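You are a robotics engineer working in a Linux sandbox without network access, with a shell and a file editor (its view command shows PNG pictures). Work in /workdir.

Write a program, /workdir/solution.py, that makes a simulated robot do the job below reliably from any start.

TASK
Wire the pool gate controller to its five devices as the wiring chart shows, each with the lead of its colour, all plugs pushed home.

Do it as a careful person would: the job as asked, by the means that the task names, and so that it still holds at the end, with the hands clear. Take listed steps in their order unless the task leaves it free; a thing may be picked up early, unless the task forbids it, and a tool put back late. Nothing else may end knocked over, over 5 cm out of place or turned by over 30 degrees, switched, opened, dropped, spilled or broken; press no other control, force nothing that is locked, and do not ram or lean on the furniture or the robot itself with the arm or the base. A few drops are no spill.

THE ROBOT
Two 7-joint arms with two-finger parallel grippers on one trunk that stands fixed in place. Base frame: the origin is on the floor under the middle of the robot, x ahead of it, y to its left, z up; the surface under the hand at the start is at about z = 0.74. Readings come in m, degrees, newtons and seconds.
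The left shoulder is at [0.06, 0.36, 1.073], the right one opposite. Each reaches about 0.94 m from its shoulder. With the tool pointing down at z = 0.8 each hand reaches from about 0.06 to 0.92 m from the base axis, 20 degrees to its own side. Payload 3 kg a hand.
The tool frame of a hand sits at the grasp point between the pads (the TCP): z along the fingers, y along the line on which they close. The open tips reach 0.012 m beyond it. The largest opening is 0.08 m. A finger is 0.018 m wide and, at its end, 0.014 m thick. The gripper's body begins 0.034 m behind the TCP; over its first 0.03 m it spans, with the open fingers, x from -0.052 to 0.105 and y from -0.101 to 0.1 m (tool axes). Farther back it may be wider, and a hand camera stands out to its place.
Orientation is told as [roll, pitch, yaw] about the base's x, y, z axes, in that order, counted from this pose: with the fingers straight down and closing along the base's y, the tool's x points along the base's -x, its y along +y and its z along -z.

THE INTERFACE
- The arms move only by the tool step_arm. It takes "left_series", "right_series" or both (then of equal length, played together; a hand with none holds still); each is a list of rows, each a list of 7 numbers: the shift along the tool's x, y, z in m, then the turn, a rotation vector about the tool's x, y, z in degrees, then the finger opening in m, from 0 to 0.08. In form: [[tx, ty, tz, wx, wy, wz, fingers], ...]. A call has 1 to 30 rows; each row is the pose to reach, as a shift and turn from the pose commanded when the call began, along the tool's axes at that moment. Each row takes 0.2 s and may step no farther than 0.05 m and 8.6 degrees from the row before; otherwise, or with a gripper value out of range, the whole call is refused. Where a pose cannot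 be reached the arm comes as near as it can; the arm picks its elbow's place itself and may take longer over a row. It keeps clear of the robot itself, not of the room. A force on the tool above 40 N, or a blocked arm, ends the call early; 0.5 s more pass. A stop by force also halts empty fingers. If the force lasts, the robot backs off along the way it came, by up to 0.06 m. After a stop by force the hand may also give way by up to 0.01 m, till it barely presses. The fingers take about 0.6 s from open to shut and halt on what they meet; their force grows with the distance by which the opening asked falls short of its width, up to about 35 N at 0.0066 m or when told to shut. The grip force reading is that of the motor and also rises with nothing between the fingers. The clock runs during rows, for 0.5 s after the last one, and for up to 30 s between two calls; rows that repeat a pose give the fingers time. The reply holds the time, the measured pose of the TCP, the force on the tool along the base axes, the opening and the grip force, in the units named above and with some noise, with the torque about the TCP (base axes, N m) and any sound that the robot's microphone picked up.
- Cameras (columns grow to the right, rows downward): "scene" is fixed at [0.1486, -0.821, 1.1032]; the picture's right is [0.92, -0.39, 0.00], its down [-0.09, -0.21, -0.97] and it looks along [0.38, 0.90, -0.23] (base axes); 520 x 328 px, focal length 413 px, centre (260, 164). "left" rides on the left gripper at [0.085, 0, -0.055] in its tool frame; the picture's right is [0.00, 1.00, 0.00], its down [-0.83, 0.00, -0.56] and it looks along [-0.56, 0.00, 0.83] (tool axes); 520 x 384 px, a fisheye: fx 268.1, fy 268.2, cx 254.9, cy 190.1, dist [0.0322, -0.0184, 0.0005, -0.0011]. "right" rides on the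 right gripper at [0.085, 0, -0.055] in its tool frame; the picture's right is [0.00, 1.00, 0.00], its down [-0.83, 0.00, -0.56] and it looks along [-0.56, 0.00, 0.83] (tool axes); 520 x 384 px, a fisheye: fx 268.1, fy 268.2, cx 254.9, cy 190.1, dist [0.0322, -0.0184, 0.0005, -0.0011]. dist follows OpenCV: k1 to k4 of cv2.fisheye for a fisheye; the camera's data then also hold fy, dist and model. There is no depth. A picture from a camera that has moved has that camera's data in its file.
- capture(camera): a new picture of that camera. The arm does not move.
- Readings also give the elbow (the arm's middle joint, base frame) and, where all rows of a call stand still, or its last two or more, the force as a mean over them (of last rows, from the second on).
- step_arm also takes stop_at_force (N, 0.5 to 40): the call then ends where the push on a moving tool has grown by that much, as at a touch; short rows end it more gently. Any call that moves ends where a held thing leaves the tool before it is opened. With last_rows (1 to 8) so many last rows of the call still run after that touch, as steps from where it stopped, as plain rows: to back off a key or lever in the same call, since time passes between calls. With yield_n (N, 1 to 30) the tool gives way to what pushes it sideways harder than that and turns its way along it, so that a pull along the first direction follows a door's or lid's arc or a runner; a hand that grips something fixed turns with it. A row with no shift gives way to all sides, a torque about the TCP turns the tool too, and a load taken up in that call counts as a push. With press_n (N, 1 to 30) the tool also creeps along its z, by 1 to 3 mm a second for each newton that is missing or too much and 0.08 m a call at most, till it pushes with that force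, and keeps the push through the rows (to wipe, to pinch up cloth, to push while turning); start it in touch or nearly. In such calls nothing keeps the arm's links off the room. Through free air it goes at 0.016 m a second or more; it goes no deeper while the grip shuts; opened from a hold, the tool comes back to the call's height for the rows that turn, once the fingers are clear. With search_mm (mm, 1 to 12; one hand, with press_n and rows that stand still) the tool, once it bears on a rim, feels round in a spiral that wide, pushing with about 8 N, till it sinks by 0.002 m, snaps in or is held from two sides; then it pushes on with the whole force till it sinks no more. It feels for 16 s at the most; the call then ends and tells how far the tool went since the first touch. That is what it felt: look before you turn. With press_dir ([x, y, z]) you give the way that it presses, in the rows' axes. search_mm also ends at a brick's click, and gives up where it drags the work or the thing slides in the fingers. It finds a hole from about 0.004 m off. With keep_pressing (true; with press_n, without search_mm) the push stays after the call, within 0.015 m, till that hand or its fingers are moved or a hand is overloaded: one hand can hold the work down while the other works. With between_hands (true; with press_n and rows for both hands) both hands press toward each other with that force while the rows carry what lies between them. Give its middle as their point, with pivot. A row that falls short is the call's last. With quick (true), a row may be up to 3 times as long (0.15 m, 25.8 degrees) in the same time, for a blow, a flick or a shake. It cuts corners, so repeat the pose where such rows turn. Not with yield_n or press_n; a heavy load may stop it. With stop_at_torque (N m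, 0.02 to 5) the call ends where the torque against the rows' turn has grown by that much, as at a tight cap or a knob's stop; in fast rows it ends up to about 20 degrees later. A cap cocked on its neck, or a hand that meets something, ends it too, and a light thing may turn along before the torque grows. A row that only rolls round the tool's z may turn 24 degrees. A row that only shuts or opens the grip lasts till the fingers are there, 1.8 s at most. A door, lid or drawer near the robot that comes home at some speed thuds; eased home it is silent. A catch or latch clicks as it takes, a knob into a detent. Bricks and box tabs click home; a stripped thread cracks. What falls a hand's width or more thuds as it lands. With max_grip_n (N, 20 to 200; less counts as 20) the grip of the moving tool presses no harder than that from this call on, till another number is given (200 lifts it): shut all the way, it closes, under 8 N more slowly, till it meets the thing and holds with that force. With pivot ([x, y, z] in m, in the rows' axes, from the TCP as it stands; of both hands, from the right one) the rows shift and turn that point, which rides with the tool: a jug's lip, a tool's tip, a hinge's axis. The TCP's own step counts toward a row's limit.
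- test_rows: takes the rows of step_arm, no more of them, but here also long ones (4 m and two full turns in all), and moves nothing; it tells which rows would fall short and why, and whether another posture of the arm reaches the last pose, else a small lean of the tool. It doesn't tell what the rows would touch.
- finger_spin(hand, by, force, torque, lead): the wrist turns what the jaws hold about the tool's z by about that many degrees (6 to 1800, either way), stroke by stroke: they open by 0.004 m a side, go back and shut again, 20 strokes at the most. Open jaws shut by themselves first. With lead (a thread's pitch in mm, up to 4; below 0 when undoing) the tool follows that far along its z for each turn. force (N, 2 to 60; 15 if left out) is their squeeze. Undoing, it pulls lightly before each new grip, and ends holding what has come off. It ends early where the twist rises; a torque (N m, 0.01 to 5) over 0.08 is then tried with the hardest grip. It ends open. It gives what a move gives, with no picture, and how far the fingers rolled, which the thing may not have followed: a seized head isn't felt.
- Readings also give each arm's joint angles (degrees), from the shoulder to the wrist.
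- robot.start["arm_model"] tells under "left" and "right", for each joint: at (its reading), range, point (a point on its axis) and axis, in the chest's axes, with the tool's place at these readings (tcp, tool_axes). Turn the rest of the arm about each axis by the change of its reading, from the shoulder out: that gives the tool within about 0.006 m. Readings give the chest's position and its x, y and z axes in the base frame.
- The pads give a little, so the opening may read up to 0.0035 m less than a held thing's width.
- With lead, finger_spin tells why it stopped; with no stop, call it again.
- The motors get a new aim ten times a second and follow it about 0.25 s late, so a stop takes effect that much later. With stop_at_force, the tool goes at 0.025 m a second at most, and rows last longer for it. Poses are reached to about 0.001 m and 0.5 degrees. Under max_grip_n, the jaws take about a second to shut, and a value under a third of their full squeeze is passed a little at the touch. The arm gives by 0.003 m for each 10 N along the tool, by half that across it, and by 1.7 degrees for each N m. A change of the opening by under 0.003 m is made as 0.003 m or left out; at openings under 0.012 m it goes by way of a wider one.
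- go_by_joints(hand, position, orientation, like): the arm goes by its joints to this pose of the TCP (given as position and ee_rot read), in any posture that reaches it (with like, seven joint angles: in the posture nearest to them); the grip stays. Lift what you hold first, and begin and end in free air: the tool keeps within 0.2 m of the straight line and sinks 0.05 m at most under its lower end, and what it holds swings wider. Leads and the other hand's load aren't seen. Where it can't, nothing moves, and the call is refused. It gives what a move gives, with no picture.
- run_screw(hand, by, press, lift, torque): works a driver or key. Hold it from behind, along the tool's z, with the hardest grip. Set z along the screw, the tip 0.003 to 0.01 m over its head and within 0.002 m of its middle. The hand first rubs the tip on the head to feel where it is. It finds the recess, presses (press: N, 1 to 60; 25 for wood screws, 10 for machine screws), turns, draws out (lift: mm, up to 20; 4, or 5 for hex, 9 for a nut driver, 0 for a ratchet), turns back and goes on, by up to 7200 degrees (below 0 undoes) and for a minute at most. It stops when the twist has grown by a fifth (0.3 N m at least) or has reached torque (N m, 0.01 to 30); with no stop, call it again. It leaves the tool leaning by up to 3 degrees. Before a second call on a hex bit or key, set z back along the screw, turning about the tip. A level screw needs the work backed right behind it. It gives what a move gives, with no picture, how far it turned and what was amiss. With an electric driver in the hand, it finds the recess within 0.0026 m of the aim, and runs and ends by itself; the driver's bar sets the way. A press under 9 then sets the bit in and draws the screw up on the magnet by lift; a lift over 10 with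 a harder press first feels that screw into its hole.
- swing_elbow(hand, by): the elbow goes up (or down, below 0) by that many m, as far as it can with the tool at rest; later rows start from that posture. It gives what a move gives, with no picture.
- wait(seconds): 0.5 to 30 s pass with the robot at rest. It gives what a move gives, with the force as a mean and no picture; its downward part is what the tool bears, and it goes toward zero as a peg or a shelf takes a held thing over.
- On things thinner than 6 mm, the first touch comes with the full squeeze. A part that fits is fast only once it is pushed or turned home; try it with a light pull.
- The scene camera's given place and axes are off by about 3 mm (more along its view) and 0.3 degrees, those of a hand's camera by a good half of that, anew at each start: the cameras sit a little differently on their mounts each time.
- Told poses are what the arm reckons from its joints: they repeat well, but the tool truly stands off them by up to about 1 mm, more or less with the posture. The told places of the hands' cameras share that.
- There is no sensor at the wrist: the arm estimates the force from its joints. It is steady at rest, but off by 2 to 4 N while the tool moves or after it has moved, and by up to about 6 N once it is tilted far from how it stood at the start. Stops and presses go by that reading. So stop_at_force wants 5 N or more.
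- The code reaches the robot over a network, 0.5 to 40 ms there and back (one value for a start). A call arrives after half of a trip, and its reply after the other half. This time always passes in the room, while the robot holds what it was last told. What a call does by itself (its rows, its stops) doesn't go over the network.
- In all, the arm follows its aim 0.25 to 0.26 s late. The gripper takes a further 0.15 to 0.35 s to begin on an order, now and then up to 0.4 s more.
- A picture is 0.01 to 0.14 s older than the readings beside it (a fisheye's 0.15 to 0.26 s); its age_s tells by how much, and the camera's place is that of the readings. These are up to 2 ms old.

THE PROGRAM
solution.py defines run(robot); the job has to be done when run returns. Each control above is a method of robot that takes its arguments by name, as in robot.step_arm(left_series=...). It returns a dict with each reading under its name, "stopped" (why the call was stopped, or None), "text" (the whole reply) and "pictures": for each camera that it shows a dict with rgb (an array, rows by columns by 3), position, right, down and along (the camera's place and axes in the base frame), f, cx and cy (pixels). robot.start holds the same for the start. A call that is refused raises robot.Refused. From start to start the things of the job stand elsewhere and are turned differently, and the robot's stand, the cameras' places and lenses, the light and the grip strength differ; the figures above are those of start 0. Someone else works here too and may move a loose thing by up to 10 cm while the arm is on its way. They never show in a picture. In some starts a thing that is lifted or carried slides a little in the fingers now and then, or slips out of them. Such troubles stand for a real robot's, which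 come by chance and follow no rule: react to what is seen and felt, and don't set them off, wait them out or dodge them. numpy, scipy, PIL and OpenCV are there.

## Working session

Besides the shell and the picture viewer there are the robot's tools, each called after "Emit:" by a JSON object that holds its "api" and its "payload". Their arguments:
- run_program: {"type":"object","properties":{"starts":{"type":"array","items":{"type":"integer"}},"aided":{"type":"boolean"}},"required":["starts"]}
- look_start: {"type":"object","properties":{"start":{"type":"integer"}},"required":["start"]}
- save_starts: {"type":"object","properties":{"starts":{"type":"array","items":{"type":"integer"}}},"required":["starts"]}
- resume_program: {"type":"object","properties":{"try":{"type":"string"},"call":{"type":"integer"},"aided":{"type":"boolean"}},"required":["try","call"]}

Start 0 reads:
clock: 0.0
left_position: [0.5338, 0.2589, 1.1015]
left_ee_rot: [-0.1, 0.0, 0.2]
left_force: [0.0, 0.0, 0.0]
left_ft_torque: [0.0, 0.0, 0.0]
left_grip_width: 0.08
left_grip_force: 0.1
left_joint angles: [6.4, -12.2, 5.3, 127.6, 1.3, 64.5, 11.2]
left_elbow: [0.0731, 0.3511, 1.3991]
right_position: [0.5731, -0.1974, 1.1505]
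right_ee_rot: [0.0, 0.0, -0.1]
right_force: [0.0, 0.0, 0.0]
right_ft_torque: [0.0, 0.0, 0.0]
right_grip_width: 0.08
right_grip_force: 0.1
right_joint angles: [12.3, -4.2, 5.1, 111.6, 0.4, 72.6, 17.3]
right_elbow: [0.116, -0.3399, 1.3941]
chest position: [0.0001, -0.0001, 1.0729]
chest axes: [[1.0, 0.0, 0.0], [0.0, 1.0, 0.0], [0.0, 0.0, 1.0]]
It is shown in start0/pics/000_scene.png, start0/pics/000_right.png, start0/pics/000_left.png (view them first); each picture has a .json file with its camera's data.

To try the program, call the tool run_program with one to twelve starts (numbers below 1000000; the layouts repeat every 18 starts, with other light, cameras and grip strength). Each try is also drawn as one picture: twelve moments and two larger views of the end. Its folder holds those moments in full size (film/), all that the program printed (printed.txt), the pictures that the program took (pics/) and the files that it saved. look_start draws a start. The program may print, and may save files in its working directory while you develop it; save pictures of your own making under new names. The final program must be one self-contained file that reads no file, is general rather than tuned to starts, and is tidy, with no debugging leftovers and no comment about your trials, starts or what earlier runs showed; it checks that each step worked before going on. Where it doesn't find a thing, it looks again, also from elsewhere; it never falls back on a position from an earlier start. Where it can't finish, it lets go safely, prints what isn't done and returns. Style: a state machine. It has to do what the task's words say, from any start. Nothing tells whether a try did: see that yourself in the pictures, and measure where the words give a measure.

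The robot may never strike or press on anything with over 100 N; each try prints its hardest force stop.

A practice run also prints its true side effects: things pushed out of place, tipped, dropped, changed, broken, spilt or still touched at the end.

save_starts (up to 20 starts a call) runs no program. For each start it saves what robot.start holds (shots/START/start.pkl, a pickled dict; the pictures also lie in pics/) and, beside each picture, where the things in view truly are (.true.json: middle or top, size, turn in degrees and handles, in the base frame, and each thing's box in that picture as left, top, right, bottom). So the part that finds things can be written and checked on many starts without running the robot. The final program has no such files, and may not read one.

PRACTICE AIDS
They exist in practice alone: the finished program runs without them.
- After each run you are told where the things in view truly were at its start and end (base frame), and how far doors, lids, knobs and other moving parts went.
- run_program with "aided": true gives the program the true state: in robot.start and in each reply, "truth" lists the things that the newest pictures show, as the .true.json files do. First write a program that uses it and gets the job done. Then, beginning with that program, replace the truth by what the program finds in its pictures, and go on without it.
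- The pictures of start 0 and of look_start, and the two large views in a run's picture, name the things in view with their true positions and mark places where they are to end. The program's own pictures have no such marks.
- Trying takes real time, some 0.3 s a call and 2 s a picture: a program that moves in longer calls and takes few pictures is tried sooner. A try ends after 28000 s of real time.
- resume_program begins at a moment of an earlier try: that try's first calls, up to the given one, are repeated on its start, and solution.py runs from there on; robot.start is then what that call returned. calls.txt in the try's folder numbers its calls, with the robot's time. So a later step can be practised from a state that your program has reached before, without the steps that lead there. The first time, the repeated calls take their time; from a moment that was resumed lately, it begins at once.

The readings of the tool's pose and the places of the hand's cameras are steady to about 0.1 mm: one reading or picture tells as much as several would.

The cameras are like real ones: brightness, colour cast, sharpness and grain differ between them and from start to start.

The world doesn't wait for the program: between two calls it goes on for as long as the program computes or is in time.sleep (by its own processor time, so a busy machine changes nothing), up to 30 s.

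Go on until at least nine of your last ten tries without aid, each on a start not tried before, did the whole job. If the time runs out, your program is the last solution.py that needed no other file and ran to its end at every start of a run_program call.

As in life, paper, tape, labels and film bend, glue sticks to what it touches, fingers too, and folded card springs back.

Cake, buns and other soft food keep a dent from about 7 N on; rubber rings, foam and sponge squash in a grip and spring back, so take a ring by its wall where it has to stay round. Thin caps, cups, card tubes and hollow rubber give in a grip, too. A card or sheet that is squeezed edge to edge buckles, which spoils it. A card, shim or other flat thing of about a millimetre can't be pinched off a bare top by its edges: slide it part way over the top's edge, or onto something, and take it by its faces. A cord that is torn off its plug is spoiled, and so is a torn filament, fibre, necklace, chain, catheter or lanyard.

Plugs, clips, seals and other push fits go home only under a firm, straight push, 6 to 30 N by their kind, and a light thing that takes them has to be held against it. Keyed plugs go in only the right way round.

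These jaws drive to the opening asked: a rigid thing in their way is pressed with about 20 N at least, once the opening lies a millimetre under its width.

```bash
cd /workdir; ls -laR . | head -50; cat start0/pics/*.json; nproc; free -g; python3 -c "import cv2, scipy, numpy; print(cv2.__version__, scipy.__version__, numpy.__version__)"; pip list 2>/dev/null
```

```text
.:
total 16
drwxr-xr-x  4 agent agent 4096 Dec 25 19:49 .
drwxr-xr-x 22 root  root  4096 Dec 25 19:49 ..
drwxr-xr-x  2 agent agent 4096 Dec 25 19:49 pics
drwxr-xr-x  3 agent agent 4096 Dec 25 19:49 start0

./pics:
total 8
drwxr-xr-x 2 agent agent 4096 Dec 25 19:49 .
drwxr-xr-x 4 agent agent 4096 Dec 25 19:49 ..

./start0:
total 12
drwxr-xr-x 3 agent agent 4096 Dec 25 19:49 .
drwxr-xr-x 4 agent agent 4096 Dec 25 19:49 ..
drwxr-xr-x 2 agent agent 4096 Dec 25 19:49 pics

./start0/pics:
total 860
drwxr-xr-x 2 agent agent   4096 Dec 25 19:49 .
drwxr-xr-x 3 agent agent   4096 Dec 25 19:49 ..
-rw-r--r-- 1 agent agent    273 Jan  1  1970 000_left.json
-rw-r--r-- 1 agent agent 292754 Jan  1  1970 000_left.png
-rw-r--r-- 1 agent agent    272 Jan  1  1970 000_right.json
-rw-r--r-- 1 agent agent 296131 Jan  1  1970 000_right.png
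-rw-r--r-- 1 agent agent    198 Jan  1  1970 000_scene.json
-rw-r--r-- 1 agent agent 263610 Jan  1  1970 000_scene.png
{"position": [0.4492, 0.259, 1.1562], "right": [-0.0018, 1.0, -0.0021], "down": [0.8267, 0.0026, 0.5627], "along": [0.5627, -0.0007, -0.8267], "f": 268.1, "cx": 254.9, "cy": 190.1, "fy": 268.2, "dist": [0.0322, -0.0184, 0.0005, -0.0011], "model": "fisheye", "age_s": 0.203}{"position": [0.4884, -0.1971, 1.205], "right": [0.0022, 1.0, -0.0003], "down": [0.827, -0.0016, 0.5621], "along": [0.5621, -0.0016, -0.827], "f": 268.1, "cx": 254.9, "cy": 190.1, "fy": 268.2, "dist": [0.0322, -0.0184, 0.0005, -0.0011], "model": "fisheye", "age_s": 0.239}{"position": [0.1486, -0.821, 1.1032], "right": [0.9197, -0.3927, 0.0], "down": [-0.0897, -0.2101, -0.9736], "along": [0.3823, 0.8953, -0.2285], "f": 412.8, "cx": 260.0, "cy": 164.0, "age_s": 0.049}2
               total        used        free      shared  buff/cache   available
Mem:               3           0           3           0           0           3
Swap:              0           0           0
4.12.0 1.16.1 2.3.5
```

View /workdir/start0/pics/000_scene.png

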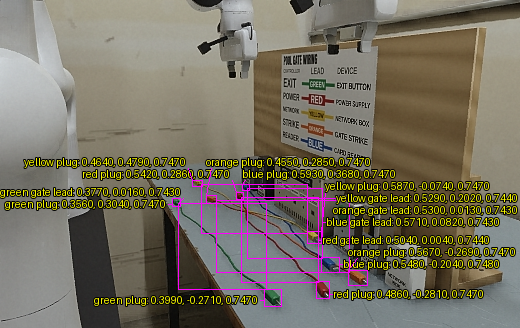

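View /workdir/start0/pics/000_right.png

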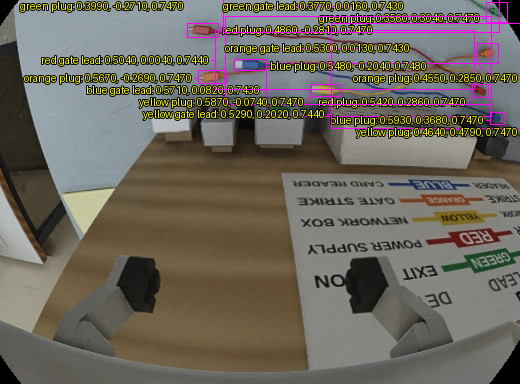

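View /workdir/start0/pics/000_left.png

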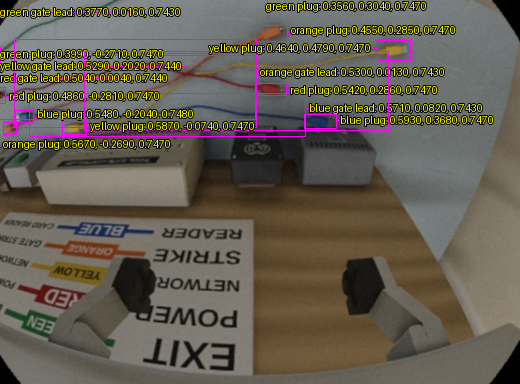

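Emit:
{"api": "save_starts", "payload": {"starts": [0,1,2,3,4,5,6,7,8,9,10,11,12,13,14,15,16,17]}}

```text
shots/0: start.pkl, pics/000_scene.true.json, pics/000_right.true.json, pics/000_left.true.json
shots/1: start.pkl, pics/000_scene.true.json, pics/000_right.true.json, pics/000_left.true.json
shots/2: start.pkl, pics/000_scene.true.json, pics/000_right.true.json, pics/000_left.true.json
shots/3: start.pkl, pics/000_scene.true.json, pics/000_right.true.json, pics/000_left.true.json
shots/4: start.pkl, pics/000_scene.true.json, pics/000_right.true.json, pics/000_left.true.json
shots/5: start.pkl, pics/000_scene.true.json, pics/000_right.true.json, pics/000_left.true.json
shots/6: start.pkl, pics/000_scene.true.json, pics/000_right.true.json, pics/000_left.true.json
shots/7: start.pkl, pics/000_scene.true.json, pics/000_right.true.json, pics/000_left.true.json
shots/8: start.pkl, pics/000_scene.true.json, pics/000_right.true.json, pics/000_left.true.json
shots/9: start.pkl, pics/000_scene.true.json, pics/000_right.true.json, pics/000_left.true.json
shots/10: start.pkl, pics/000_scene.true.json, pics/000_right.true.json, pics/000_left.true.json
shots/11: start.pkl, pics/000_scene.true.json, pics/000_right.true.json, pics/000_left.true.json
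shots/12: start.pkl, pics/000_scene.true.json, pics/000_right.true.json, pics/000_left.true.json
shots/13: start.pkl, pics/000_scene.true.json, pics/000_right.true.json, pics/000_left.true.json
shots/14: start.pkl, pics/000_scene.true.json, pics/000_right.true.json, pics/000_left.true.json
shots/15: start.pkl, pics/000_scene.true.json, pics/000_right.true.json, pics/000_left.true.json
shots/16: start.pkl, pics/000_scene.true.json, pics/000_right.true.json, pics/000_left.true.json
shots/17: start.pkl, pics/000_scene.true.json, pics/000_right.true.json, pics/000_left.true.json
```

```bash
cd /workdir; ls -R shots/0; cat shots/0/pics/000_scene.true.json; echo; python3 -c "
import pickle
s=pickle.load(open('shots/0/start.pkl','rb'))
for k,v in s.items():
    if k=='pictures':
        for c,p in v.items(): print(c,{a:(b if a!='rgb' else b.shape) for a,b in p.items()})
    else: print(k,v)
"; python3 -m pip list 2>/dev/null; python3 --version; fc-list | head -30; which gcc g++ tesseract
```

```text
shots/0:
pics
start.pkl

shots/0/pics:
000_left.json
000_left.png
000_left.true.json
000_right.json
000_right.png
000_right.true.json
000_scene.json
000_scene.png
000_scene.true.json
{"time_s": 0.0, "things": [{"name": "blue gate lead", "centre": [0.571, 0.082, 0.743], "corners": [[0.549, -0.18, 0.748], [0.549, -0.18, 0.748], [0.591, 0.345, 0.747], [0.591, 0.345, 0.747]], "top_z": 0.748, "box": [247, 188, 322, 258]}, {"name": "blue plug", "centre": [0.593, 0.368, 0.747], "size": [0.015, 0.015, 0.051], "yaw": -5.0, "tilt": 90, "foot_top_z": [0.74, 0.755], "box": [242, 184, 249, 190]}, {"name": "blue plug", "centre": [0.548, -0.204, 0.748], "size": [0.015, 0.015, 0.051], "yaw": 178.0, "tilt": 90, "foot_top_z": [0.74, 0.755], "box": [321, 257, 339, 272]}, {"name": "red gate lead", "centre":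 [0.504, 0.004, 0.744], "corners": [[0.49, -0.259, 0.747], [0.49, -0.259, 0.747], [0.539, 0.264, 0.747], [0.539, 0.264, 0.747]], "top_z": 0.747, "box": [241, 197, 318, 282]}, {"name": "red plug", "centre": [0.542, 0.286, 0.747], "size": [0.015, 0.015, 0.048], "yaw": -7.0, "tilt": 90, "foot_top_z": [0.74, 0.755], "box": [236, 192, 243, 199]}, {"name": "red plug", "centre": [0.486, -0.281, 0.747], "size": [0.015, 0.015, 0.048], "yaw": 170.0, "tilt": 90, "foot_top_z": [0.74, 0.755], "box": [316, 281, 329, 298]}, {"name": "green gate lead", "centre": [0.377, 0.016, 0.743], "corners": [[0.358, 0.28, 0.747], [0.397, -0.247, 0.747], [0.397, -0.247, 0.747], [0.358, 0.28, 0.747]], "top_z": 0.747, "box": [178, 203, 266, 289]}, {"name": "green plug", "centre": [0.356, 0.304, 0.747], "size": [0.015, 0.015, 0.052], "yaw": 4.0, "tilt": 90, "foot_top_z": [0.74, 0.755], "box": [172, 198, 180, 206]}, {"name": "green plug", "centre": [0.399, -0.271, 0.747], "size": [0.015, 0.015, 0.052], "yaw": -176.0, "tilt": 90, "foot_top_z": [0.74, 0.755], "box": [264, 289, 281, 306]}, {"name": "orange gate lead", "centre": [0.53, 0.013, 0.743], "corners": [[0.464, 0.265, 0.747], [0.565, -0.247, 0.747], [0.565, -0.247, 0.747], [0.464, 0.265, 0.747]], "top_z": 0.747, "box": [216, 200, 349, 272]}, {"name": "orange plug", "centre": [0.455, 0.285, 0.747], "size": [0.015, 0.015, 0.048], "yaw": 24.0, "tilt": 90, "foot_top_z": [0.74, 0.755], "box": [206, 195, 216, 203]}, {"name": "orange plug", "centre": [0.567, -0.269, 0.747], "size": [0.015, 0.015, 0.048], "yaw": -174.0, "tilt": 90, "foot_top_z": [0.74, 0.755], "box": [348, 270, 367, 285]}, {"name": "yellow gate lead", "centre": [0.529, 0.202, 0.744], "corners": [[0.47, 0.457, 0.747], [0.588, -0.05, 0.747], [0.588, -0.05, 0.747], [0.47, 0.457, 0.747]], "top_z":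 0.747, "box": [201, 184, 307, 233]}, {"name": "yellow plug", "centre": [0.464, 0.479, 0.747], "size": [0.015, 0.015, 0.051], "yaw": 16.0, "tilt": 90, "foot_top_z": [0.74, 0.755], "box": [192, 180, 202, 186]}, {"name": "yellow plug", "centre": [0.587, -0.074, 0.747], "size": [0.015, 0.015, 0.051], "yaw": 178.0, "tilt": 90, "foot_top_z": [0.74, 0.755], "box": [307, 231, 321, 243]}]}
stopped None
text clock: 0.0
left_position: [0.5338, 0.2589, 1.1015]
left_ee_rot: [-0.1, 0.0, 0.2]
left_force: [0.0, 0.0, 0.0]
left_ft_torque: [0.0, 0.0, 0.0]
left_grip_width: 0.08
left_grip_force: 0.1
left_joint angles: [6.4, -12.2, 5.3, 127.6, 1.3, 64.5, 11.2]
left_elbow: [0.0731, 0.3511, 1.3991]
right_position: [0.5731, -0.1974, 1.1505]
right_ee_rot: [0.0, 0.0, -0.1]
right_force: [0.0, 0.0, 0.0]
right_ft_torque: [0.0, 0.0, 0.0]
right_grip_width: 0.08
right_grip_force: 0.1
right_joint angles: [12.3, -4.2, 5.1, 111.6, 0.4, 72.6, 17.3]
right_elbow: [0.116, -0.3399, 1.3941]
chest position: [0.0001, -0.0001, 1.0729]
chest axes: [[1.0, 0.0, 0.0], [0.0, 1.0, 0.0], [0.0, 0.0, 1.0]]
clock 0.0
left_position [0.5338, 0.2589, 1.1015]
left_ee_rot [-0.1, 0.0, 0.2]
left_force [0.0, 0.0, 0.0]
left_ft_torque [0.0, 0.0, 0.0]
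left_grip_width 0.08
left_grip_force 0.1
left_joint angles [6.4, -12.2, 5.3, 127.6, 1.3, 64.5, 11.2]
left_elbow [0.0731, 0.3511, 1.3991]
right_position [0.5731, -0.1974, 1.1505]
right_ee_rot [0.0, 0.0, -0.1]
right_force [0.0, 0.0, 0.0]
right_ft_torque [0.0, 0.0, 0.0]
right_grip_width 0.08
right_grip_force 0.1
right_joint angles [12.3, -4.2, 5.1, 111.6, 0.4, 72.6, 17.3]
right_elbow [0.116, -0.3399, 1.3941]
chest position [0.0001, -0.0001, 1.0729]
chest axes [[1.0, 0.0, 0.0], [0.0, 1.0, 0.0], [0.0, 0.0, 1.0]]
scene {'position': array([ 0.1486, -0.821 ,  1.1032]), 'right': array([ 0.9197, -0.3927,  0.    ]), 'down': array([-0.0897, -0.2101, -0.9736]), 'along': array([ 0.3823,  0.8953, -0.2285]), 'f': 412.8, 'cx': 260.0, 'cy': 164.0, 'age_s': 0.049, 'rgb': (328, 520, 3)}
right {'position': array([ 0.4884, -0.1971,  1.205 ]), 'right': array([ 2.2e-03,  1.0e+00, -3.0e-04]), 'down': array([ 0.827 , -0.0016,  0.5621]), 'along': array([ 0.5621, -0.0016, -0.827 ]), 'f': 268.1, 'cx': 254.9, 'cy': 190.1, 'fy': 268.2, 'dist': array([ 0.0322, -0.0184,  0.0005, -0.0011]), 'model': 'fisheye', 'age_s': 0.239, 'rgb': (384, 520, 3)}
left {'position': array([0.4492, 0.259 , 1.1562]), 'right': array([-0.0018,  1.    , -0.0021]), 'down': array([0.8267, 0.0026, 0.5627]), 'along': array([ 5.627e-01, -7.000e-04, -8.267e-01]), 'f': 268.1, 'cx': 254.9, 'cy': 190.1, 'fy': 268.2, 'dist': array([ 0.0322, -0.0184,  0.0005, -0.0011]), 'model': 'fisheye', 'age_s': 0.203, 'rgb': (384, 520, 3)}
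arm_model {'left': {'at': [6.38, -12.19, 5.31, 127.59, 1.34, 64.53, 11.15], 'range': [[-164.0, 164.0], [-99.0, 99.0], [-164.0, 164.0], [6.0, 174.0], [-164.0, 164.0], [-33.0, 179.0], [-209.0, 119.0]], 'point': [[0.06, 0.36, 0.0], [0.06, 0.36, 0.0], [-0.0063, 0.3674, 0.3089], [0.0727, 0.3509, 0.3262], [0.4474, 0.276, 0.2357], [0.4474, 0.276, 0.2357], [0.5338, 0.2591, 0.1287]], 'axis': [[0.0, 0.0, -1.0], [0.1111, 0.9938, 0.0], [0.2098, -0.0234, -0.9775], [0.2005, 0.9795, 0.0195], [-0.8862, 0.1728, 0.4298], [0.1906, 0.9817, -0.0016], [0.0001, 0.0016, 1.0]], 'slides': [False, False, False, False, False, False, False], 'tcp': [0.5338, 0.2589, 0.0287], 'tool_axes': [[-1.0, -0.0029, 0.0001], [-0.0029, 1.0, -0.0016], [-0.0001, -0.0016, -1.0]]}, 'right': {'at': [12.34, -4.19, 5.07, 111.63, 0.41, 72.58, 17.33], 'range': [[-164.0, 164.0], [-99.0, 99.0], [-164.0, 164.0], [6.0, 174.0], [-164.0, 164.0], [-33.0, 179.0], [-209.0, 119.0]], 'point': [[0.06, -0.36, 0.0], [0.06, -0.36, 0.0], [0.0374, -0.3649, 0.3152], [0.1159, -0.3403, 0.3212], [0.4892, -0.2236, 0.2847], [0.4892, -0.2236, 0.2847], [0.5731, -0.1974, 0.1776]], 'axis': [[0.0, 0.0, 1.0], [-0.2138, 0.9769, 0.0], [-0.0714, -0.0156, 0.9973], [-0.2991, 0.9542, -0.0065], [0.9108, 0.2835, -0.3], [-0.297, 0.9549, 0.0004], [-0.0007, 0.0002, -1.0]], 'slides': [False, False, False, False, False, False, False], 'tcp': [0.5731, -0.1974, 0.0776], 'tool_axes': [[-1.0, 0.0009, 0.0007], [0.0009, 1.0, 0.0002], [-0.0007, 0.0002, -1.0]]}}
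Python 3.13.15bash: fc-list: command not found
which: no gcc in (/usr/local/sbin:/usr/local/bin:/usr/sbin:/usr/bin:/sbin:/bin)
which: no g++ in (/usr/local/sbin:/usr/local/bin:/usr/sbin:/usr/bin:/sbin:/bin)
which: no tesseract in (/usr/local/sbin:/usr/local/bin:/usr/sbin:/usr/bin:/sbin:/bin)
```

```bash
cd /workdir; mkdir -p v; python3 -c "
import pickle, numpy as np, cv2
for cam in ['scene']:
  for b in range(3):
    ims=[]
    for i in range(b*6,b*6+6):
        s=pickle.load(open(f'shots/{i}/start.pkl','rb'))
        im=s['pictures'][cam]['rgb'][:,:,::-1].copy()
        im=cv2.resize(im,None,fx=1.5,fy=1.5,interpolation=cv2.INTER_CUBIC)
        cv2.putText(im,str(i),(5,25),0,0.8,(0,0,255),2)
        ims.append(im)
    cv2.imwrite(f'v/{cam}{b}.png',np.vstack([np.hstack(ims[j:j+2]) for j in (0,2,4)]))
"
```

```text
(no output)
```

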